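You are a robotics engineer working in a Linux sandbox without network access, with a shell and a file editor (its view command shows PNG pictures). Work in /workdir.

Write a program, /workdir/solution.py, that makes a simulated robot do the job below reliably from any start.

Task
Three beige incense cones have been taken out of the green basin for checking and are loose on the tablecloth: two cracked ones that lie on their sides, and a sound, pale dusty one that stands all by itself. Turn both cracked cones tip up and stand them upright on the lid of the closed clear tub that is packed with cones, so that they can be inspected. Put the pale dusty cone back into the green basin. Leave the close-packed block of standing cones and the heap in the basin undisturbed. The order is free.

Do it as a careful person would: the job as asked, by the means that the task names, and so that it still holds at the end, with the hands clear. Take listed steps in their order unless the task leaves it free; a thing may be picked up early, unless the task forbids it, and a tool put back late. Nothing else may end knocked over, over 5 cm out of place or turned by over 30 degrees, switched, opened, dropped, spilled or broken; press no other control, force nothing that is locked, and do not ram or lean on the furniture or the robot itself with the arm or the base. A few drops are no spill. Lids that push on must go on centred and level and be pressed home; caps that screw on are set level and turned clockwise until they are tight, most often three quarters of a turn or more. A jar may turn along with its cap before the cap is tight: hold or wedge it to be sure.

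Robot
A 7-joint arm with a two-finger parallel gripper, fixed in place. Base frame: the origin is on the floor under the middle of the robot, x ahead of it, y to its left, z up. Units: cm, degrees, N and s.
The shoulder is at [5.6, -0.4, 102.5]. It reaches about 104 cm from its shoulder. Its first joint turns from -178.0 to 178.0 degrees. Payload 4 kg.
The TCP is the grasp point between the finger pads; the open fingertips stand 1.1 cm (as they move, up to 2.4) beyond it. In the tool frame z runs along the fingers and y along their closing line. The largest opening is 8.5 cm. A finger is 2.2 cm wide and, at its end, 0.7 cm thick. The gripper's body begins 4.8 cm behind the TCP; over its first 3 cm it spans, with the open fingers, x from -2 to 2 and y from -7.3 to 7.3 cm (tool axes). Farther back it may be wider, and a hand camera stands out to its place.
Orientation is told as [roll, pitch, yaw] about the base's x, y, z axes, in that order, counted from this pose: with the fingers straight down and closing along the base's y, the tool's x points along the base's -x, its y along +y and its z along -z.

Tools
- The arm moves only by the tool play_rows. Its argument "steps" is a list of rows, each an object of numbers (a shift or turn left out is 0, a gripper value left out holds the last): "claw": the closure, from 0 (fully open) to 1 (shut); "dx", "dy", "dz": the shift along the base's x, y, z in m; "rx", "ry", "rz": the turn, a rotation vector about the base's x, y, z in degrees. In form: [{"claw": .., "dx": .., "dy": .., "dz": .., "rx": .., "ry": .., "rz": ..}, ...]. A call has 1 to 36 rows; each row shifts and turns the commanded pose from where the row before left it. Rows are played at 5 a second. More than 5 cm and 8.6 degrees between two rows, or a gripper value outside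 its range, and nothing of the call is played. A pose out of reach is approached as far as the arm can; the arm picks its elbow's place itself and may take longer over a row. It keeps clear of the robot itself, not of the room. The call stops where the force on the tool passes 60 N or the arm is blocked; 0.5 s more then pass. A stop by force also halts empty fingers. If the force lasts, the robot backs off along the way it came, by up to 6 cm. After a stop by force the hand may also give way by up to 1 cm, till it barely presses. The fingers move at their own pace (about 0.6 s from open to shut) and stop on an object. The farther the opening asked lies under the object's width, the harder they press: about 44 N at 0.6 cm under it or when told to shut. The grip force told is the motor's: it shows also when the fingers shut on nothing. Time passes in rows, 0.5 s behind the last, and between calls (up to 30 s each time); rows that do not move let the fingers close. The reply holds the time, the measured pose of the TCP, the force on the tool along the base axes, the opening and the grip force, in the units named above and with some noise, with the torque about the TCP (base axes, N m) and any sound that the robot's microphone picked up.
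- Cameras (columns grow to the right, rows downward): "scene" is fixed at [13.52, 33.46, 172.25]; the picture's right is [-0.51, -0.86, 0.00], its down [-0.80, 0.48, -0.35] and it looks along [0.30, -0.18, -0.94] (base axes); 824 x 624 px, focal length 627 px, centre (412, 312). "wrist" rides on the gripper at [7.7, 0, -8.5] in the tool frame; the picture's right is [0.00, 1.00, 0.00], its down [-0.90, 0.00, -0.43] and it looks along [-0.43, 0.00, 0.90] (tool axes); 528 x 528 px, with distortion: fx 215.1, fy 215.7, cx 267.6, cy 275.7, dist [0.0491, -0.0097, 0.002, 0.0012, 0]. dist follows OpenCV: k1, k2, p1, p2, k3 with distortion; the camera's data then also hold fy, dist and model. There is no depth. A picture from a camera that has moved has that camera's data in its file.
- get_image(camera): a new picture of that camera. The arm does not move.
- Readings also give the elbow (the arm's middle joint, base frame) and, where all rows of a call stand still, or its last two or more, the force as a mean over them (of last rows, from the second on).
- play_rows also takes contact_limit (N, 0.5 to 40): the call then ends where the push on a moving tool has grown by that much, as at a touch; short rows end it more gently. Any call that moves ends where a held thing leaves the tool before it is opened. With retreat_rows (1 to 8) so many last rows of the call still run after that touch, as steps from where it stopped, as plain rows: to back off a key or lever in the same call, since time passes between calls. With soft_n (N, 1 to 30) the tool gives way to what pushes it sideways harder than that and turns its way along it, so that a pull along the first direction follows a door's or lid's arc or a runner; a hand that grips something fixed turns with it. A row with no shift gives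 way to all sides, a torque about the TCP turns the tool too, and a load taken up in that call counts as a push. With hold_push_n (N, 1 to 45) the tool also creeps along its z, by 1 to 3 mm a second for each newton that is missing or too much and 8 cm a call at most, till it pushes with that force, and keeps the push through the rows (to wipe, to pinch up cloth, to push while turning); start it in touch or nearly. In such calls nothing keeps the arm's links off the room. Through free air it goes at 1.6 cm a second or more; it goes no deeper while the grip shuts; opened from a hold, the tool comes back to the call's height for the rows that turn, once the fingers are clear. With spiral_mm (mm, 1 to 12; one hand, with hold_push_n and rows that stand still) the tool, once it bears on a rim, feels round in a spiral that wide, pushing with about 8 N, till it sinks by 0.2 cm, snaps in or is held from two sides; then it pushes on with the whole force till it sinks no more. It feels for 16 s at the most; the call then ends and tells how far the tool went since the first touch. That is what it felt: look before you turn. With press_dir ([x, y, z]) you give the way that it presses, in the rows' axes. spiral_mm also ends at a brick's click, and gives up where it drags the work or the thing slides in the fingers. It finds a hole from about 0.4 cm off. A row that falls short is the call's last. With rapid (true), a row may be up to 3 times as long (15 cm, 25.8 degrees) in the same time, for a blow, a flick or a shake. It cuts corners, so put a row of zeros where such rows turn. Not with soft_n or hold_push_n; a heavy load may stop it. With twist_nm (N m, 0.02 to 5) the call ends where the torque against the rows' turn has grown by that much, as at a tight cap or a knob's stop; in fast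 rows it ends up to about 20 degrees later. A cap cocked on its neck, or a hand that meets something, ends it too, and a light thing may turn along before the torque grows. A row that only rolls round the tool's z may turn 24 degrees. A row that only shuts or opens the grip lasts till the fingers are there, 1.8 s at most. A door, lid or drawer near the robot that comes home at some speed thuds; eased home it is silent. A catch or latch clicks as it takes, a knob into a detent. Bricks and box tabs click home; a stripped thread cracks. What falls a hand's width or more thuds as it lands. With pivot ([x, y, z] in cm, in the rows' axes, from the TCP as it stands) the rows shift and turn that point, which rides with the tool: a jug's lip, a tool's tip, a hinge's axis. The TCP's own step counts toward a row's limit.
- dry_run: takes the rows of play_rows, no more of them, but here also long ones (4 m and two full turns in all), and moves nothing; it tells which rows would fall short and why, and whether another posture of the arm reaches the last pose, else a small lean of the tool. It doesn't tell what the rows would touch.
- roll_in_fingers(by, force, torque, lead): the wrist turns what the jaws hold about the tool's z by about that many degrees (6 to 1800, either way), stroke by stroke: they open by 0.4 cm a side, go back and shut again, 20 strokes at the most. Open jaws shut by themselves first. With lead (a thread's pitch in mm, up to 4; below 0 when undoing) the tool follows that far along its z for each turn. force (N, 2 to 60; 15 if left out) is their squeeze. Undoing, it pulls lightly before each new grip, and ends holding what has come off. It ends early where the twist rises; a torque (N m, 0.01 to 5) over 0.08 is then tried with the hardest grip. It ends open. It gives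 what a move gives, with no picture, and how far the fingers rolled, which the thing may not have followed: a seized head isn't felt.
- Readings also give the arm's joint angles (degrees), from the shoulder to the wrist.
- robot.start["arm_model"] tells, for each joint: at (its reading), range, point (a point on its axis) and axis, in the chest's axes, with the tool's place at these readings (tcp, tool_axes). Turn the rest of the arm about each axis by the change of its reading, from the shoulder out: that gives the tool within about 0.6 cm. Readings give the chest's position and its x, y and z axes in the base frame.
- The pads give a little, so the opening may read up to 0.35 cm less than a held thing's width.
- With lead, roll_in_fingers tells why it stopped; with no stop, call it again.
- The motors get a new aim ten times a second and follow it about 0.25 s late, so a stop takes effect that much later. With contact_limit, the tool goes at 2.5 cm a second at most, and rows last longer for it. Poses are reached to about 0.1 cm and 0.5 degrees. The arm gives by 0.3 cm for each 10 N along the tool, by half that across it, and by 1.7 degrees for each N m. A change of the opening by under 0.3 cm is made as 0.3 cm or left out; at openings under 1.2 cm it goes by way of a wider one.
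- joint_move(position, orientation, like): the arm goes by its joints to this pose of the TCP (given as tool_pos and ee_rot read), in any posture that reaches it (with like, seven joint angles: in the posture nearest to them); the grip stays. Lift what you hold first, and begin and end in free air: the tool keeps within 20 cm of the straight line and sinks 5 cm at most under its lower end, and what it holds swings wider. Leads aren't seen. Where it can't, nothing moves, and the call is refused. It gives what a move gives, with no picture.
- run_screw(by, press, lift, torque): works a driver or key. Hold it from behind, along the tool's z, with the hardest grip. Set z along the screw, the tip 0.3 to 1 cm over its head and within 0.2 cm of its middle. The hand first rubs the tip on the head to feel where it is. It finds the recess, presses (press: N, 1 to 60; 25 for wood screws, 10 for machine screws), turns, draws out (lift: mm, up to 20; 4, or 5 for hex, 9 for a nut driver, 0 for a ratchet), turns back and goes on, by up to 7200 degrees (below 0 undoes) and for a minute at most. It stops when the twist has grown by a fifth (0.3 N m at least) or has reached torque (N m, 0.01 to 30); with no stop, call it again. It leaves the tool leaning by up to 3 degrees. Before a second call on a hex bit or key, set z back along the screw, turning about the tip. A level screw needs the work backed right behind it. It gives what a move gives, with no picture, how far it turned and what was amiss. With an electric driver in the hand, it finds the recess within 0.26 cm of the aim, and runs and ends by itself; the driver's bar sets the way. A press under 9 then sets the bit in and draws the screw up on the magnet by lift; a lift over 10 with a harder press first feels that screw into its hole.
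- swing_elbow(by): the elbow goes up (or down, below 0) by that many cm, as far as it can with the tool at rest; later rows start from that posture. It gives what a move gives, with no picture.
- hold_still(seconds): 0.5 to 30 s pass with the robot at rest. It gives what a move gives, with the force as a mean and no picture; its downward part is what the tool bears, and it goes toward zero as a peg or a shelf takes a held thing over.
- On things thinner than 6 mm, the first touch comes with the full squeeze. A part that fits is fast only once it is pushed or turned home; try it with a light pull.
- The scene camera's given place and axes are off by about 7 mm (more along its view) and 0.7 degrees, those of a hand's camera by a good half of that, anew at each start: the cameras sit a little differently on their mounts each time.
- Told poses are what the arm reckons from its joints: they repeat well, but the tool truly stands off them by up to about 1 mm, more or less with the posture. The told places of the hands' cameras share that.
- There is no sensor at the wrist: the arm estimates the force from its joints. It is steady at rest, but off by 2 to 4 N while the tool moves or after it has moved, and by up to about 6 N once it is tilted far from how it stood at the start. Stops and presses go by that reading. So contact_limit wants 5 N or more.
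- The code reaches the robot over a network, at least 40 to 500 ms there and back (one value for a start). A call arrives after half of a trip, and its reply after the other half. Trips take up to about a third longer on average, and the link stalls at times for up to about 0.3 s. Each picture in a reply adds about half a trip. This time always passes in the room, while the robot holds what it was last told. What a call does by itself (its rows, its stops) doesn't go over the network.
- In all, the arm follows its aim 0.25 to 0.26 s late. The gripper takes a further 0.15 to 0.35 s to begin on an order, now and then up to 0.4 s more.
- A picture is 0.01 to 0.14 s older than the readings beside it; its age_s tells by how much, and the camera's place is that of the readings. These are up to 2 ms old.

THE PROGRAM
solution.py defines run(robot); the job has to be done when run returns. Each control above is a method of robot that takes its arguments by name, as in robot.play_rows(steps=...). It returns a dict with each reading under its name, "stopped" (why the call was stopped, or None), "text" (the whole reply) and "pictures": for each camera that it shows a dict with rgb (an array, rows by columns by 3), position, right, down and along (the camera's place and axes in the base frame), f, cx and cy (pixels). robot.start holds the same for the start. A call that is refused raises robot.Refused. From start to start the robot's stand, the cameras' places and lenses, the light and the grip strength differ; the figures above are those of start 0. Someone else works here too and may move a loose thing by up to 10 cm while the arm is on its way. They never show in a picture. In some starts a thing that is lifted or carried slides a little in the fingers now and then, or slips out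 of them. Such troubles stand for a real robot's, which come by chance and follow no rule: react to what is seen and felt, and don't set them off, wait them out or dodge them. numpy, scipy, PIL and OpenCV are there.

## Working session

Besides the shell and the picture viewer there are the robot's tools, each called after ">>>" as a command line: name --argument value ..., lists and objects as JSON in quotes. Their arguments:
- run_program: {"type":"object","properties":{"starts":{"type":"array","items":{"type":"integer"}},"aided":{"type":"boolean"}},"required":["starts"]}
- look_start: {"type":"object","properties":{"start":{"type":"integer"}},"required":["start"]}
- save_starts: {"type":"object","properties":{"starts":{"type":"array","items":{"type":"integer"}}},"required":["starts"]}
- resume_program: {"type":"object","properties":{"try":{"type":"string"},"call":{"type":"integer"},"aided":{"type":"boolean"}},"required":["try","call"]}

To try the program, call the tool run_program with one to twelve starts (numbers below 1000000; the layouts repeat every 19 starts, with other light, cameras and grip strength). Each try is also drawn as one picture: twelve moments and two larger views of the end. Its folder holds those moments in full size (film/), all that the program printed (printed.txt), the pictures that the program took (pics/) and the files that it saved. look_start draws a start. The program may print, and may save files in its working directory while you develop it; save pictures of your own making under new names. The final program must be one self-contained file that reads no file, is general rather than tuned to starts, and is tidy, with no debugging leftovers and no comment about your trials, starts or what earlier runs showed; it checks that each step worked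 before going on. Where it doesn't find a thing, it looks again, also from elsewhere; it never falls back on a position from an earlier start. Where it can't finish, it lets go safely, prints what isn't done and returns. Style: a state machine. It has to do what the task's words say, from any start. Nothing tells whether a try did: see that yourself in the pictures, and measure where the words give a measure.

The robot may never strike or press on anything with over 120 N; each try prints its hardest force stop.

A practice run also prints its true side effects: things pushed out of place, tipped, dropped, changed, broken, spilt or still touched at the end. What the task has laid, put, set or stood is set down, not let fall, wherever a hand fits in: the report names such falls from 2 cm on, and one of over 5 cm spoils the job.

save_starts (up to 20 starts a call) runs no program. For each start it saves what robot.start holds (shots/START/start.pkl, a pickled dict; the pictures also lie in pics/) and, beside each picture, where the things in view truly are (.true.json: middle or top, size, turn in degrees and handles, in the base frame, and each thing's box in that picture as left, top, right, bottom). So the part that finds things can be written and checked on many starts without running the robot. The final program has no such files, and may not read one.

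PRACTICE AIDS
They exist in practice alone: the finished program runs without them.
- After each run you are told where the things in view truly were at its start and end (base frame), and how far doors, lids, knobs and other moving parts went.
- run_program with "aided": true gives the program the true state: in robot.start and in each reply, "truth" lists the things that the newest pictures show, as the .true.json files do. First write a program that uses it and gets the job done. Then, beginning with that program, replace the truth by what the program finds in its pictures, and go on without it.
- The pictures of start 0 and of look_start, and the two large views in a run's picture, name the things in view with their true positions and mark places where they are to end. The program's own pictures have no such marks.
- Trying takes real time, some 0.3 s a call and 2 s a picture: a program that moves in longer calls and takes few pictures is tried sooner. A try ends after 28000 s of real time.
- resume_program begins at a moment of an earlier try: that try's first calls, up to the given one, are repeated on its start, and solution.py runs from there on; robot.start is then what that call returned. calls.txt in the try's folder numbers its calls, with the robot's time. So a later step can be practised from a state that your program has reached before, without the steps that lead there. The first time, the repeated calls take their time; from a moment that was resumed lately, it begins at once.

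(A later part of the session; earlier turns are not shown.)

>>> run_program --starts '[100,101,102,103,104,105,106,107,108,109,110,111]'

```text
start 100: the program ran to its end; ended at 190 s after 107 calls; force stops 0; side effects: none; picture: runs/018_start100/film.png
truly, at the start (base frame, cm): cracked cone middle [55.9, 20.3, 76.6], turned -44.0 degrees; tub lid middle [63.6, 9.9, 81.7], turned -45.0 degrees; cracked cone middle [56.0, 27.5, 76.6], turned -71.0 degrees; dusty cone middle [45.2, 24.1, 78.1], turned -45.0 degrees; basin middle [33.8, 42.5, 80.6], turned -45.0 degrees; broken cone middle [34.4, 31.3, 78.3], turned 89.0 degrees; incense cone middle [37.1, 33.0, 79.0], turned -105.0 degrees; broken cone middle [33.5, 32.6, 78.5], turned 35.0 degrees; incense cone middle [32.2, 33.1, 78.8], turned 109.0 degrees; incense cone middle [32.7, 31.7, 77.9], turned 59.0 degrees; incense cone middle [34.7, 32.6, 78.2], turned -149.0 degrees; broken cone middle [33.0, 34.3, 78.5], turned -149.0 degrees; broken cone middle [31.8, 35.4, 78.5], turned 130.0 degrees; incense cone middle [36.6, 36.0, 78.5], turned -154.0 degrees; broken cone middle [31.9, 36.4, 79.0], turned 26.0 degrees; incense cone middle [37.3, 33.5, 77.3], turned 144.0 degrees
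truly, at the end (base frame, cm): cracked cone middle [64.4, 7.3, 83.9], turned -29.0 degrees; tub lid middle [63.6, 10.0, 81.7], turned -45.0 degrees; cracked cone middle [60.4, 9.8, 83.9], turned -136.0 degrees; dusty cone middle [39.2, 38.1, 80.8], turned -46.0 degrees; basin middle [33.8, 42.5, 80.6], turned -45.0 degrees; incense cone middle [37.1, 33.0, 79.0], turned -105.0 degrees; incense cone middle [40.1, 34.6, 77.7], turned 141.0 degrees; incense cone middle [38.8, 34.2, 77.8], turned -174.0 degrees; incense cone middle [41.3, 36.3, 78.8], turned -106.0 degrees; incense cone middle [42.5, 38.2, 78.6], turned 59.0 degrees; incense cone middle [41.7, 35.4, 77.4], turned -22.0 degrees; broken cone middle [34.4, 31.3, 78.3], turned 89.0 degrees; incense cone middle [37.3, 33.5, 77.3], turned 144.0 degrees; incense cone middle [36.6, 36.0, 78.5], turned -154.0 degrees; incense cone middle [39.6, 36.0, 77.5], turned 18.0 degrees; incense cone middle [43.7, 38.4, 77.4], turned -7.0 degrees
Done: both cracked cones stand on the lid, and the dusty one is in the basin.

start 101: the program ran to its end; ended at 178 s after 107 calls; force stops 0; side effects: none; picture: runs/018_start101/film.png
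truly, at the start (base frame, cm): cracked cone middle [59.4, 16.8, 76.6], turned -44.0 degrees; tub lid middle [67.2, 6.4, 81.7], turned -45.0 degrees; cracked cone middle [59.6, 23.9, 76.6], turned -71.0 degrees; dusty cone middle [48.8, 20.5, 78.1], turned -45.0 degrees; basin middle [37.4, 38.9, 80.6], turned -45.0 degrees; incense cone middle [63.1, 6.4, 78.3], turned -40.0 degrees; incense cone middle [64.4, 5.0, 78.3], turned 0.0 degrees; incense cone middle [65.8, 3.6, 78.3], turned 40.0 degrees; incense cone middle [64.4, 7.7, 78.3], turned 120.0 degrees; incense cone middle [67.2, 2.2, 78.3], turned 80.0 degrees; incense cone middle [65.8, 6.4, 78.3], turned 160.0 degrees; packed tub middle [67.2, 6.4, 78.9], turned -45.0 degrees; incense cone middle [67.2, 5.0, 78.3], turned -160.0 degrees
truly, at the end (base frame, cm): cracked cone middle [68.0, 3.7, 83.9], turned -32.0 degrees; tub lid middle [67.2, 6.4, 81.7], turned -45.0 degrees; cracked cone middle [64.0, 6.5, 83.9], turned -140.0 degrees; dusty cone middle [41.1, 33.9, 80.8], turned -47.0 degrees; basin middle [37.4, 38.9, 80.6], turned -45.0 degrees; incense cone middle [40.6, 29.4, 79.0], turned -105.0 degrees; incense cone middle [43.6, 31.0, 77.7], turned 141.0 degrees; incense cone middle [42.3, 30.7, 77.8], turned -174.0 degrees; incense cone middle [44.9, 32.8, 78.8], turned -106.0 degrees; incense cone middle [46.0, 34.6, 78.6], turned 59.0 degrees; incense cone middle [45.3, 31.9, 77.4], turned -22.0 degrees; broken cone middle [37.9, 27.7, 78.3], turned 89.0 degrees; incense cone middle [40.8, 30.0, 77.3], turned 144.0 degrees; incense cone middle [40.2, 32.5, 78.5], turned -154.0 degrees; incense cone middle [43.1, 32.4, 77.5], turned 19.0 degrees; incense cone middle [38.3, 29.0, 78.2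], turned -149.0 degrees
Done: both cracked cones stand on the lid, and the dusty one is in the basin.

start 102: the program ran to its end; ended at 176 s after 108 calls; force stops 0; side effects: none; picture: runs/018_start102/film.png
truly, at the start (base frame, cm): cracked cone middle [52.4, 16.8, 76.6], turned -44.0 degrees; tub lid middle [60.1, 6.4, 81.7], turned -45.0 degrees; cracked cone middle [52.5, 23.9, 76.6], turned -71.0 degrees; dusty cone middle [41.7, 20.5, 78.1], turned -45.0 degrees; basin middle [30.3, 38.9, 80.6], turned -45.0 degrees; incense cone middle [56.0, 6.4, 78.3], turned -40.0 degrees; incense cone middle [57.4, 7.8, 78.3], turned 120.0 degrees; incense cone middle [57.4, 5.0, 78.3], turned 0.0 degrees; incense cone middle [58.7, 9.1, 78.3], turned -80.0 degrees; packed tub middle [60.1, 6.4, 78.9], turned -45.0 degrees; incense cone middle [58.7, 6.4, 78.3], turned 160.0 degrees; incense cone middle [58.7, 3.6, 78.3], turned 40.0 degrees; incense cone middle [60.1, 10.5, 78.3], turned 80.0 degrees; incense cone middle [60.1, 7.8, 78.3], turned -40.0 degrees; incense cone middle [60.1, 5.0, 78.3], turned -160.0 degrees; incense cone middle [61.5, 9.1, 78.3], turned 120.0 degrees
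truly, at the end (base frame, cm): cracked cone middle [60.7, 3.8, 83.9], turned -32.0 degrees; tub lid middle [60.1, 6.4, 81.7], turned -45.0 degrees; cracked cone middle [56.6, 6.5, 83.9], turned -140.0 degrees; dusty cone middle [33.4, 34.8, 79.5], turned -102.0 degrees; basin middle [30.3, 38.9, 80.6], turned -45.0 degrees; incense cone middle [33.6, 29.4, 79.0], turned -105.0 degrees; incense cone middle [36.5, 31.0, 77.7], turned 141.0 degrees; incense cone middle [35.3, 30.7, 77.8], turned -175.0 degrees; incense cone middle [37.8, 32.8, 78.8], turned -106.0 degrees; incense cone middle [38.9, 34.7, 78.6], turned 59.0 degrees; incense cone middle [38.2, 31.9, 77.4], turned -22.0 degrees; broken cone middle [30.8, 27.7, 78.3], turned 89.0 degrees; incense cone middle [33.7, 30.0, 77.3], turned 144.0 degrees; incense cone middle [33.1, 32.5, 78.5], turned -154.0 degrees; incense cone middle [36.0, 32.4, 77.5], turned 18.0 degrees; incense cone middle [40.1, 34.8, 77.4], turned -7.0 degrees
Done: both cracked cones stand on the lid, and the dusty one is in the basin.

start 103: the program ran to its end; ended at 189 s after 108 calls; force stops 0; side effects: none; picture: runs/018_start103/film.png
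truly, at the start (base frame, cm): cracked cone middle [55.9, 13.2, 76.6], turned -44.0 degrees; tub lid middle [63.6, 2.8, 81.7], turned -45.0 degrees; cracked cone middle [56.0, 20.4, 76.6], turned -71.0 degrees; dusty cone middle [45.3, 17.0, 78.1], turned -45.0 degrees; basin middle [33.9, 35.4, 80.6], turned -45.0 degrees; incense cone middle [59.5, 2.8, 78.3], turned -40.0 degrees; incense cone middle [60.9, 1.5, 78.3], turned 0.0 degrees; incense cone middle [62.3, 0.1, 78.3], turned 40.0 degrees; incense cone middle [63.6, -1.3, 78.3], turned 80.0 degrees; incense cone middle [60.9, 4.2, 78.3], turned 120.0 degrees; packed tub middle [63.6, 2.8, 78.9], turned -45.0 degrees; incense cone middle [62.3, 2.8, 78.3], turned 160.0 degrees; incense cone middle [63.6, 1.5, 78.3], turned -160.0 degrees; incense cone middle [65.0, 0.1, 78.3], turned -120.0 degrees; incense cone middle [62.3, 5.6, 78.3], turned -80.0 degrees; incense cone middle [63.6, 4.2, 78.3], turned -40.0 degrees
truly, at the end (base frame, cm): cracked cone middle [64.3, 0.1, 83.9], turned -37.0 degrees; tub lid middle [63.6, 2.9, 81.7], turned -45.0 degrees; cracked cone middle [60.4, 2.9, 83.9], turned -143.0 degrees; dusty cone middle [39.5, 29.3, 79.2], turned -162.0 degrees; basin middle [33.9, 35.4, 80.6], turned -45.0 degrees; incense cone middle [37.1, 25.9, 79.0], turned -105.0 degrees; incense cone middle [38.8, 27.2, 77.8], turned -174.0 degrees; incense cone middle [41.3, 29.3, 78.8], turned -106.0 degrees; incense cone middle [42.5, 31.1, 78.6], turned 59.0 degrees; broken cone middle [34.4, 24.2, 78.3], turned 89.0 degrees; incense cone middle [36.6, 28.9, 78.5], turned -154.0 degrees; incense cone middle [37.3, 26.4, 77.3], turned 144.0 degrees; incense cone middle [39.6, 28.9, 77.5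], turned 18.0 degrees; incense cone middle [43.7, 31.3, 77.4], turned -7.0 degrees; incense cone middle [34.7, 25.5, 78.2], turned -149.0 degrees; incense cone middle [43.7, 32.0, 78.2], turned 96.0 degrees
Done: both cracked cones stand on the lid, and the dusty one is in the basin.

start 104: the program ran to its end; ended at 169 s after 106 calls; force stops 0; side effects: none; picture: runs/018_start104/film.png
truly, at the start (base frame, cm): cracked cone middle [55.9, 20.3, 76.6], turned -44.0 degrees; tub lid middle [63.6, 9.9, 81.7], turned -45.0 degrees; cracked cone middle [56.0, 27.5, 76.6], turned -71.0 degrees; dusty cone middle [45.2, 24.1, 78.1], turned -45.0 degrees; basin middle [33.8, 42.5, 80.6], turned -45.0 degrees; incense cone middle [26.2, 35.6, 78.4], turned -165.0 degrees; incense cone middle [24.1, 40.4, 78.5], turned -104.0 degrees; incense cone middle [23.5, 38.6, 77.9], turned -129.0 degrees; incense cone middle [24.4, 41.6, 78.6], turned 106.0 degrees; incense cone middle [26.0, 43.5, 78.6], turned 93.0 degrees; incense cone middle [28.1, 40.3, 79.0], turned -152.0 degrees; incense cone middle [28.8, 36.7, 78.6], turned 149.0 degrees; incense cone middle [28.2, 37.6, 78.1], turned 162.0 degrees; incense cone middle [23.7, 47.4, 78.6], turned -86.0 degrees; incense cone middle [25.2, 45.9, 79.3], turned 100.0 degrees; incense cone middle [27.4, 40.8, 78.0], turned 116.0 degrees
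truly, at the end (base frame, cm): cracked cone middle [64.8, 7.5, 83.9], turned -28.0 degrees; tub lid middle [63.6, 10.0, 81.7], turned -45.0 degrees; cracked cone middle [60.6, 10.1, 83.9], turned -136.0 degrees; dusty cone middle [39.4, 37.0, 79.5], turned -119.0 degrees; basin middle [33.8, 42.5, 80.6], turned -45.0 degrees; incense cone middle [37.1, 33.0, 79.0], turned -105.0 degrees; incense cone middle [40.1, 34.6, 77.7], turned 141.0 degrees; incense cone middle [38.8, 34.2, 77.8], turned -174.0 degrees; incense cone middle [41.3, 36.3, 78.8], turned -106.0 degrees; incense cone middle [42.5, 38.2, 78.6], turned 59.0 degrees; incense cone middle [41.7, 35.4, 77.4], turned -22.0 degrees; broken cone middle [34.4, 31.3, 78.3], turned 89.0 degrees; incense cone middle [37.3, 33.5, 77.3], turned 144.0 degrees; incense cone middle [36.6, 36.0, 78.5], turned -154.0 degrees; incense cone middle [39.6, 36.0, 77.5], turned 18.0 degrees; incense cone middle [43.7, 38.4, 77.4], turned -7.0 degrees
Done: both cracked cones stand on the lid, and the dusty one is in the basin.

start 105: the program ran to its end; ended at 193 s after 106 calls; force stops 0; side effects: none; picture: runs/018_start105/film.png
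truly, at the start (base frame, cm): cracked cone middle [59.4, 16.8, 76.6], turned -44.0 degrees; tub lid middle [67.2, 6.4, 81.7], turned -45.0 degrees; cracked cone middle [59.5, 23.9, 76.6], turned -71.0 degrees; dusty cone middle [48.8, 20.5, 78.1], turned -45.0 degrees; basin middle [37.4, 38.9, 80.6], turned -45.0 degrees; incense cone middle [40.6, 29.4, 79.0], turned -105.0 degrees; broken cone middle [37.9, 27.7, 78.3], turned 89.0 degrees; incense cone middle [43.6, 31.0, 77.7], turned 141.0 degrees; incense cone middle [42.3, 30.7, 77.8], turned -174.0 degrees; incense cone middle [44.9, 32.8, 78.8], turned -106.0 degrees; incense cone middle [40.2, 32.5, 78.5], turned -154.0 degrees; broken cone middle [37.0, 29.1, 78.5], turned 35.0 degrees; incense cone middle [46.0, 34.7, 78.6], turned 59.0 degrees; incense cone middle [38.3, 29.1, 78.2], turned -149.0 degrees; incense cone middle [40.8, 30.0, 77.3], turned 144.0 degrees; incense cone middle [45.3, 31.9, 77.4], turned -22.0 degrees
truly, at the end (base frame, cm): cracked cone middle [68.2, 3.5, 83.9], turned -33.0 degrees; tub lid middle [67.2, 6.4, 81.7], turned -45.0 degrees; cracked cone middle [64.2, 6.2, 83.9], turned -139.0 degrees; dusty cone middle [40.2, 34.5, 79.4], turned -85.0 degrees; basin middle [37.4, 38.9, 80.6], turned -45.0 degrees; incense cone middle [40.6, 29.4, 79.0], turned -105.0 degrees; incense cone middle [43.6, 31.0, 77.7], turned 141.0 degrees; incense cone middle [42.3, 30.7, 77.8], turned -174.0 degrees; incense cone middle [44.9, 32.8, 78.8], turned -106.0 degrees; incense cone middle [46.0, 34.7, 78.6], turned 59.0 degrees; incense cone middle [45.3, 31.9, 77.4], turned -22.0 degrees; broken cone middle [37.9, 27.7, 78.3], turned 89.0 degrees; incense cone middle [40.8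, 30.0, 77.3], turned 144.0 degrees; incense cone middle [40.2, 32.5, 78.5], turned -154.0 degrees; incense cone middle [43.1, 32.4, 77.5], turned 14.0 degrees; incense cone middle [47.2, 34.8, 77.4], turned -7.0 degrees
Done: both cracked cones stand on the lid, and the dusty one is in the basin.

start 106: the program ran to its end; ended at 202 s after 108 calls; force stops 0; side effects: none; picture: runs/018_start106/film.png
truly, at the start (base frame, cm): cracked cone middle [52.4, 16.8, 76.6], turned -44.0 degrees; tub lid middle [60.1, 6.4, 81.7], turned -45.0 degrees; cracked cone middle [52.5, 23.9, 76.6], turned -71.0 degrees; dusty cone middle [41.7, 20.5, 78.1], turned -45.0 degrees; basin middle [30.3, 38.9, 80.6], turned -45.0 degrees; broken cone middle [28.4, 32.8, 79.0], turned 26.0 degrees; incense cone middle [33.1, 32.5, 78.5], turned -154.0 degrees; incense cone middle [30.9, 36.9, 78.8], turned -1.0 degrees; incense cone middle [34.3, 37.1, 79.1], turned -115.0 degrees; incense cone middle [33.6, 29.4, 79.0], turned -105.0 degrees; broken cone middle [29.5, 30.7, 78.5], turned -149.0 degrees; incense cone middle [36.3, 36.1, 78.6], turned -128.0 degrees; incense cone middle [28.7, 29.5, 78.8], turned 109.0 degrees; broken cone middle [28.3, 31.8, 78.5], turned 130.0 degrees; incense cone middle [32.5, 39.0, 78.6], turned -70.0 degrees; incense cone middle [32.1, 37.1, 78.1], turned 49.0 degrees
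truly, at the end (base frame, cm): cracked cone middle [61.1, 3.9, 83.9], turned -32.0 degrees; tub lid middle [60.1, 6.4, 81.7], turned -45.0 degrees; cracked cone middle [56.9, 6.4, 83.9], turned -139.0 degrees; dusty cone middle [34.4, 34.3, 80.9], turned -47.0 degrees; basin middle [30.3, 38.9, 80.6], turned -45.0 degrees; incense cone middle [33.6, 29.4, 79.0], turned -105.0 degrees; incense cone middle [35.3, 30.7, 77.8], turned -174.0 degrees; incense cone middle [37.8, 32.8, 78.8], turned -106.0 degrees; incense cone middle [38.9, 34.7, 78.6], turned 59.0 degrees; broken cone middle [30.8, 27.7, 78.3], turned 89.0 degrees; incense cone middle [33.7, 30.0, 77.3], turned 144.0 degrees; incense cone middle [33.1, 32.5, 78.5], turned -154.0 degrees; incense cone middle [36.0, 32.4, 77.5], turned 18.0 degrees; incense cone middle [31.2, 29.1, 78.2], turned -149.0 degrees; broken cone middle [30.0, 29.1, 78.5], turned 35.0 degrees; incense cone middle [40.1, 35.6, 78.2], turned 96.0 degrees
Done: both cracked cones stand on the lid, and the dusty one is in the basin.

start 107: the program ran to its end; ended at 154 s after 108 calls; force stops 0; side effects: none; picture: runs/018_start107/film.png
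truly, at the start (base frame, cm): cracked cone middle [55.9, 13.3, 76.6], turned -44.0 degrees; tub lid middle [63.6, 2.9, 81.7], turned -45.0 degrees; cracked cone middle [56.0, 20.4, 76.6], turned -71.0 degrees; dusty cone middle [45.2, 17.0, 78.1], turned -45.0 degrees; basin middle [33.8, 35.4, 80.6], turned -45.0 degrees; incense cone middle [42.5, 31.1, 78.6], turned 59.0 degrees; incense cone middle [37.1, 25.9, 79.0], turned -105.0 degrees; incense cone middle [36.6, 29.0, 78.5], turned -154.0 degrees; incense cone middle [41.3, 29.3, 78.8], turned -106.0 degrees; incense cone middle [40.1, 27.5, 77.7], turned 141.0 degrees; incense cone middle [39.9, 32.6, 78.6], turned -128.0 degrees; incense cone middle [38.8, 27.2, 77.8], turned -174.0 degrees; incense cone middle [37.9, 33.5, 79.1], turned -115.0 degrees; broken cone middle [33.5, 25.6, 78.5], turned 35.0 degrees; incense cone middle [39.6, 28.9, 77.5], turned 18.0 degrees; incense cone middle [34.7, 25.5, 78.2], turned -149.0 degrees
truly, at the end (base frame, cm): cracked cone middle [64.3, -0.1, 83.9], turned -35.0 degrees; tub lid middle [63.6, 2.9, 81.7], turned -45.0 degrees; cracked cone middle [60.3, 2.8, 83.9], turned -141.0 degrees; dusty cone middle [35.7, 30.5, 80.9], turned -43.0 degrees; basin middle [33.8, 35.4, 80.6], turned -45.0 degrees; incense cone middle [37.1, 25.9, 79.0], turned -105.0 degrees; incense cone middle [40.1, 27.5, 77.7], turned 141.0 degrees; incense cone middle [38.8, 27.2, 77.8], turned -174.0 degrees; incense cone middle [41.3, 29.3, 78.8], turned -106.0 degrees; incense cone middle [42.5, 31.1, 78.6], turned 59.0 degrees; incense cone middle [41.7, 28.4, 77.4], turned -22.0 degrees; broken cone middle [34.4, 24.2, 78.3], turned 89.0 degrees; incense cone middle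 [36.6, 28.9, 78.5], turned -155.0 degrees; incense cone middle [37.3, 26.4, 77.3], turned 144.0 degrees; incense cone middle [39.6, 28.9, 77.5], turned 18.0 degrees; incense cone middle [43.7, 31.3, 77.4], turned -7.0 degrees
Done: both cracked cones stand on the lid, and the dusty one is in the basin.

start 108: the program ran to its end; ended at 150 s after 107 calls; force stops 0; side effects: none; picture: runs/018_start108/film.png
truly, at the start (base frame, cm): cracked cone middle [55.9, 20.3, 76.6], turned -44.0 degrees; tub lid middle [63.6, 9.9, 81.7], turned -45.0 degrees; cracked cone middle [56.0, 27.5, 76.6], turned -71.0 degrees; dusty cone middle [45.2, 24.1, 78.1], turned -45.0 degrees; basin middle [33.8, 42.5, 80.6], turned -45.0 degrees; incense cone middle [37.1, 33.0, 79.0], turned -105.0 degrees; broken cone middle [34.4, 31.3, 78.3], turned 89.0 degrees; broken cone middle [33.5, 32.6, 78.5], turned 35.0 degrees; incense cone middle [34.7, 32.6, 78.2], turned -149.0 degrees; incense cone middle [32.2, 33.1, 78.8], turned 109.0 degrees; incense cone middle [36.6, 36.0, 78.5], turned -154.0 degrees; broken cone middle [33.0, 34.3, 78.5], turned -149.0 degrees; incense cone middle [32.7, 31.7, 77.9], turned 59.0 degrees; incense cone middle [38.8, 34.2, 77.8], turned -174.0 degrees; broken cone middle [31.9, 36.4, 79.0], turned 26.0 degrees; incense cone middle [40.1, 34.6, 77.7], turned 141.0 degrees
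truly, at the end (base frame, cm): cracked cone middle [64.4, 7.4, 83.9], turned -26.0 degrees; tub lid middle [63.7, 9.9, 81.7], turned -45.0 degrees; cracked cone middle [60.1, 9.8, 83.9], turned -135.0 degrees; dusty cone middle [39.4, 37.0, 79.5], turned -107.0 degrees; basin middle [33.8, 42.5, 80.6], turned -45.0 degrees; incense cone middle [37.1, 33.0, 79.0], turned -105.0 degrees; incense cone middle [38.8, 34.2, 77.8], turned -174.0 degrees; incense cone middle [41.3, 36.3, 78.8], turned -106.0 degrees; incense cone middle [42.5, 38.2, 78.6], turned 59.0 degrees; broken cone middle [34.4, 31.3, 78.3], turned 89.0 degrees; incense cone middle [37.2, 33.5, 77.3], turned 144.0 degrees; incense cone middle [36.6, 36.0, 78.5], turned -154.0 degrees; incense cone middle [39.6, 36.0, 77.5], turned 18.0 degrees; incense cone middle [34.7, 32.6, 78.2], turned -149.0 degrees; broken cone middle [33.5, 32.6, 78.5], turned 35.0 degrees; incense cone middle [43.6, 39.1, 78.2], turned 96.0 degrees
Done: both cracked cones stand on the lid, and the dusty one is in the basin.

start 109: the program ran to its end; ended at 167 s after 106 calls; force stops 0; side effects: none; picture: runs/018_start109/film.png
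truly, at the start (base frame, cm): cracked cone middle [59.4, 16.8, 76.6], turned -44.0 degrees; tub lid middle [67.2, 6.4, 81.7], turned -45.0 degrees; cracked cone middle [59.6, 23.9, 76.6], turned -71.0 degrees; dusty cone middle [48.8, 20.5, 78.1], turned -45.0 degrees; basin middle [37.4, 38.9, 80.6], turned -45.0 degrees; incense cone middle [63.1, 6.4, 78.3], turned -40.0 degrees; incense cone middle [64.4, 5.0, 78.3], turned 0.0 degrees; incense cone middle [65.8, 3.6, 78.3], turned 40.0 degrees; incense cone middle [67.2, 2.2, 78.3], turned 80.0 degrees; incense cone middle [64.4, 7.7, 78.3], turned 120.0 degrees; incense cone middle [65.8, 6.4, 78.3], turned 160.0 degrees; packed tub middle [67.2, 6.4, 78.9], turned -45.0 degrees; incense cone middle [67.2, 5.0, 78.3], turned -160.0 degrees; incense cone middle [68.5, 3.6, 78.3], turned -120.0 degrees
truly, at the end (base frame, cm): cracked cone middle [68.1, 3.6, 83.9], turned -33.0 degrees; tub lid middle [67.2, 6.4, 81.7], turned -45.0 degrees; cracked cone middle [64.1, 6.3, 83.9], turned -139.0 degrees; dusty cone middle [43.0, 33.2, 79.5], turned -136.0 degrees; basin middle [37.4, 38.9, 80.6], turned -45.0 degrees; incense cone middle [40.6, 29.4, 79.0], turned -105.0 degrees; incense cone middle [43.6, 31.0, 77.7], turned 141.0 degrees; incense cone middle [42.3, 30.7, 77.8], turned -174.0 degrees; incense cone middle [44.9, 32.8, 78.8], turned -106.0 degrees; incense cone middle [46.0, 34.6, 78.6], turned 59.0 degrees; incense cone middle [45.3, 31.9, 77.4], turned -22.0 degrees; broken cone middle [37.9, 27.7, 78.3], turned 89.0 degrees; incense cone middle [40.8, 30.0, 77.3], turned 144.0 degrees; incense cone middle [40.2, 32.5, 78.5], turned -154.0 degrees; incense cone middle [43.1, 32.4, 77.5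], turned 18.0 degrees; incense cone middle [47.2, 34.8, 77.4], turned -7.0 degrees
Done: both cracked cones stand on the lid, and the dusty one is in the basin.

start 110: the program ran to its end; ended at 185 s after 108 calls; force stops 0; side effects: none; picture: runs/018_start110/film.png
truly, at the start (base frame, cm): cracked cone middle [52.4, 16.8, 76.6], turned -44.0 degrees; tub lid middle [60.1, 6.4, 81.7], turned -45.0 degrees; cracked cone middle [52.5, 23.9, 76.6], turned -71.0 degrees; dusty cone middle [41.7, 20.5, 78.1], turned -45.0 degrees; basin middle [30.3, 38.9, 80.6], turned -45.0 degrees; incense cone middle [33.6, 29.4, 79.0], turned -105.0 degrees; incense cone middle [36.5, 31.0, 77.7], turned 141.0 degrees; incense cone middle [35.3, 30.7, 77.8], turned -174.0 degrees; incense cone middle [37.8, 32.8, 78.8], turned -106.0 degrees; broken cone middle [30.8, 27.7, 78.3], turned 89.0 degrees; incense cone middle [38.9, 34.7, 78.6], turned 59.0 degrees; incense cone middle [33.1, 32.5, 78.5], turned -154.0 degrees; broken cone middle [30.0, 29.1, 78.5], turned 35.0 degrees; incense cone middle [31.2, 29.1, 78.2], turned -149.0 degrees; incense cone middle [33.7, 30.0, 77.3], turned 144.0 degrees; incense cone middle [38.2, 31.9, 77.4], turned -22.0 degrees
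truly, at the end (base frame, cm): cracked cone middle [61.1, 3.9, 83.9], turned -31.0 degrees; tub lid middle [60.1, 6.4, 81.7], turned -45.0 degrees; cracked cone middle [56.9, 6.5, 83.9], turned -140.0 degrees; dusty cone middle [35.5, 33.3, 79.8], turned -94.0 degrees; basin middle [30.3, 38.9, 80.6], turned -45.0 degrees; incense cone middle [33.6, 29.4, 79.0], turned -105.0 degrees; incense cone middle [36.5, 31.0, 77.7], turned 141.0 degrees; incense cone middle [35.3, 30.7, 77.8], turned -174.0 degrees; incense cone middle [37.8, 32.8, 78.8], turned -106.0 degrees; incense cone middle [38.9, 34.7, 78.6], turned 59.0 degrees; incense cone middle [38.2, 31.9, 77.4], turned -22.0 degrees; broken cone middle [30.8, 27.7, 78.3], turned 89.0 degrees; incense cone middle [33.7, 30.0, 77.3], turned 144.0 degrees; incense cone middle [33.1, 32.5, 78.5], turned -154.0 degrees; incense cone middle [36.0, 32.4, 77.5], turned 18.0 degrees; incense cone middle [40.1, 34.8, 77.4], turned -7.0 degrees
Done: both cracked cones stand on the lid, and the dusty one is in the basin.

start 111: the program ran to its end; ended at 169 s after 107 calls; force stops 0; side effects: none; picture: runs/018_start111/film.png
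truly, at the start (base frame, cm): cracked cone middle [59.4, 16.8, 76.6], turned -44.0 degrees; tub lid middle [67.2, 6.4, 81.7], turned -45.0 degrees; cracked cone middle [59.5, 23.9, 76.6], turned -71.0 degrees; dusty cone middle [48.8, 20.5, 78.1], turned -45.0 degrees; basin middle [37.4, 38.9, 80.6], turned -45.0 degrees; incense cone middle [63.1, 6.4, 78.3], turned -40.0 degrees; incense cone middle [40.6, 29.4, 79.0], turned -105.0 degrees; broken cone middle [37.9, 27.7, 78.3], turned 89.0 degrees; incense cone middle [64.4, 7.8, 78.3], turned 120.0 degrees; incense cone middle [64.4, 5.0, 78.3], turned 0.0 degrees; broken cone middle [37.0, 29.1, 78.5], turned 35.0 degrees; incense cone middle [38.3, 29.1, 78.2], turned -149.0 degrees; incense cone middle [65.8, 9.1, 78.3], turned -80.0 degrees; incense cone middle [65.8, 6.4, 78.3], turned 160.0 degrees; incense cone middle [36.2, 28.2, 77.9], turned 59.0 degrees; incense cone middle [42.3, 30.7, 77.8], turned -174.0 degrees
truly, at the end (base frame, cm): cracked cone middle [68.2, 4.0, 83.9], turned -30.0 degrees; tub lid middle [67.2, 6.4, 81.7], turned -45.0 degrees; cracked cone middle [64.1, 6.7, 83.9], turned -140.0 degrees; dusty cone middle [41.2, 33.9, 80.8], turned -40.0 degrees; basin middle [37.4, 38.9, 80.6], turned -45.0 degrees; incense cone middle [40.6, 29.4, 79.0], turned -105.0 degrees; incense cone middle [43.6, 31.0, 77.7], turned 141.0 degrees; incense cone middle [42.3, 30.7, 77.8], turned -174.0 degrees; incense cone middle [44.9, 32.8, 78.8], turned -106.0 degrees; incense cone middle [46.0, 34.7, 78.6], turned 59.0 degrees; incense cone middle [45.3, 31.9, 77.4], turned -22.0 degrees; broken cone middle [37.9, 27.7, 78.3], turned 89.0 degrees; incense cone middle [40.8, 30.0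, 77.3], turned 144.0 degrees; incense cone middle [40.2, 32.5, 78.5], turned -154.0 degrees; incense cone middle [43.1, 32.4, 77.5], turned 18.0 degrees; incense cone middle [47.2, 34.8, 77.4], turned -7.0 degrees
Done: both cracked cones stand on the lid, and the dusty one is in the basin.
```

View /workdir/runs/018_start103/film.png

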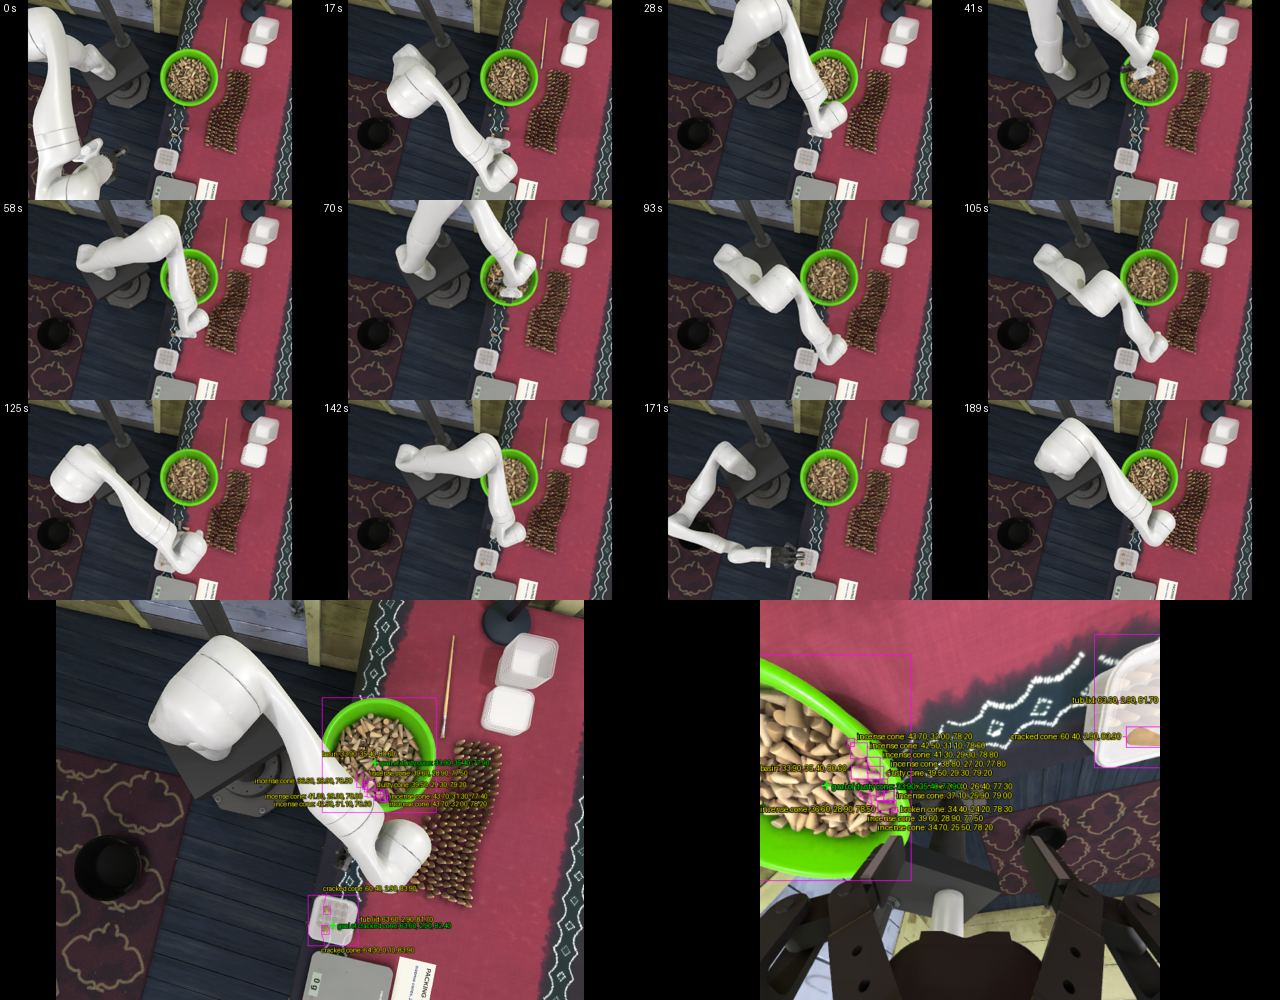

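```bash
cd /workdir && ls runs/018_start103 runs/018_start103/pics | head -60; for d in runs/018_*; do echo $d: $(cat $d/printed.txt | tr '\n' '|'); done
```

```text
runs/018_start103:
calls.txt
film
film.png
pics
printed.txt
solution.py

runs/018_start103/pics:
000_scene.json
000_scene.png
000_wrist.json
000_wrist.png
004_wrist.json
004_wrist.png
005_scene.json
005_scene.png
007_wrist.json
007_wrist.png
010_wrist.json
010_wrist.png
012_wrist.json
012_wrist.png
015_wrist.json
015_wrist.png
016_scene.json
016_scene.png
019_wrist.json
019_wrist.png
021_wrist.json
021_wrist.png
023_wrist.json
023_wrist.png
030_wrist.json
030_wrist.png
033_wrist.json
033_wrist.png
053_wrist.json
053_wrist.png
055_wrist.json
055_wrist.png
058_wrist.json
058_wrist.png
063_wrist.json
063_wrist.png
066_wrist.json
066_wrist.png
078_wrist.json
078_wrist.png
090_wrist.json
090_wrist.png
092_wrist.json
092_wrist.png
094_wrist.json
094_wrist.png
099_wrist.json
099_wrist.png
103_wrist.json
103_wrist.png
116_wrist.json
runs/018_start100: Done: both cracked cones stand on the lid, and the dusty one is in the basin.|
runs/018_start101: Done: both cracked cones stand on the lid, and the dusty one is in the basin.|
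runs/018_start102: Done: both cracked cones stand on the lid, and the dusty one is in the basin.|
runs/018_start103: Done: both cracked cones stand on the lid, and the dusty one is in the basin.|
runs/018_start104: Done: both cracked cones stand on the lid, and the dusty one is in the basin.|
runs/018_start105: Done: both cracked cones stand on the lid, and the dusty one is in the basin.|
runs/018_start106: Done: both cracked cones stand on the lid, and the dusty one is in the basin.|
runs/018_start107: Done: both cracked cones stand on the lid, and the dusty one is in the basin.|
runs/018_start108: Done: both cracked cones stand on the lid, and the dusty one is in the basin.|
runs/018_start109: Done: both cracked cones stand on the lid, and the dusty one is in the basin.|
runs/018_start110: Done: both cracked cones stand on the lid, and the dusty one is in the basin.|
runs/018_start111: Done: both cracked cones stand on the lid, and the dusty one is in the basin.|
```

```bash
cd /workdir && cat > mont_end.py <<'E'
import sys,glob,json,re,cv2,numpy as np
pre=sys.argv[1]
lids={0:(63.6,9.9),1:(67.2,6.4),2:(60.1,6.4),3:(63.6,2.9)}
tiles=[]
for d in sorted(glob.glob(f'runs/{pre}_start*')):
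    n=int(d.split('start')[1])
    fs=sorted(glob.glob(d+'/pics/*_wrist.png'))[-3:]
    row=[]
    for f in fs[:2]:
        j=json.load(open(f[:-4]+'.json')); im=cv2.imread(f)
        p=np.array([*lids[n%4],83.0])-np.array(j['position'])
        x,y,z=p@j['right'],p@j['down'],p@j['along']
        u,v=j['cx']+j['f']*x/z,j['cy']+j['f']*y/z
        c=cv2.getRectSubPix(im,(150,150),(float(u),float(v)))
        row.append(cv2.resize(c,(220,220),interpolation=cv2.INTER_CUBIC))
    t=np.hstack(row); cv2.putText(t,str(n),(4,18),0,0.6,(0,255,255),2); tiles.append(t)
while len(tiles)%3: tiles.append(tiles[0]*0)
cv2.imwrite(f'end_{pre}.png',np.vstack([np.hstack(tiles[i:i+3]) for i in range(0,len(tiles),3)]))
E
python3 mont_end.py 018 && echo ok
```

```text
ok
```

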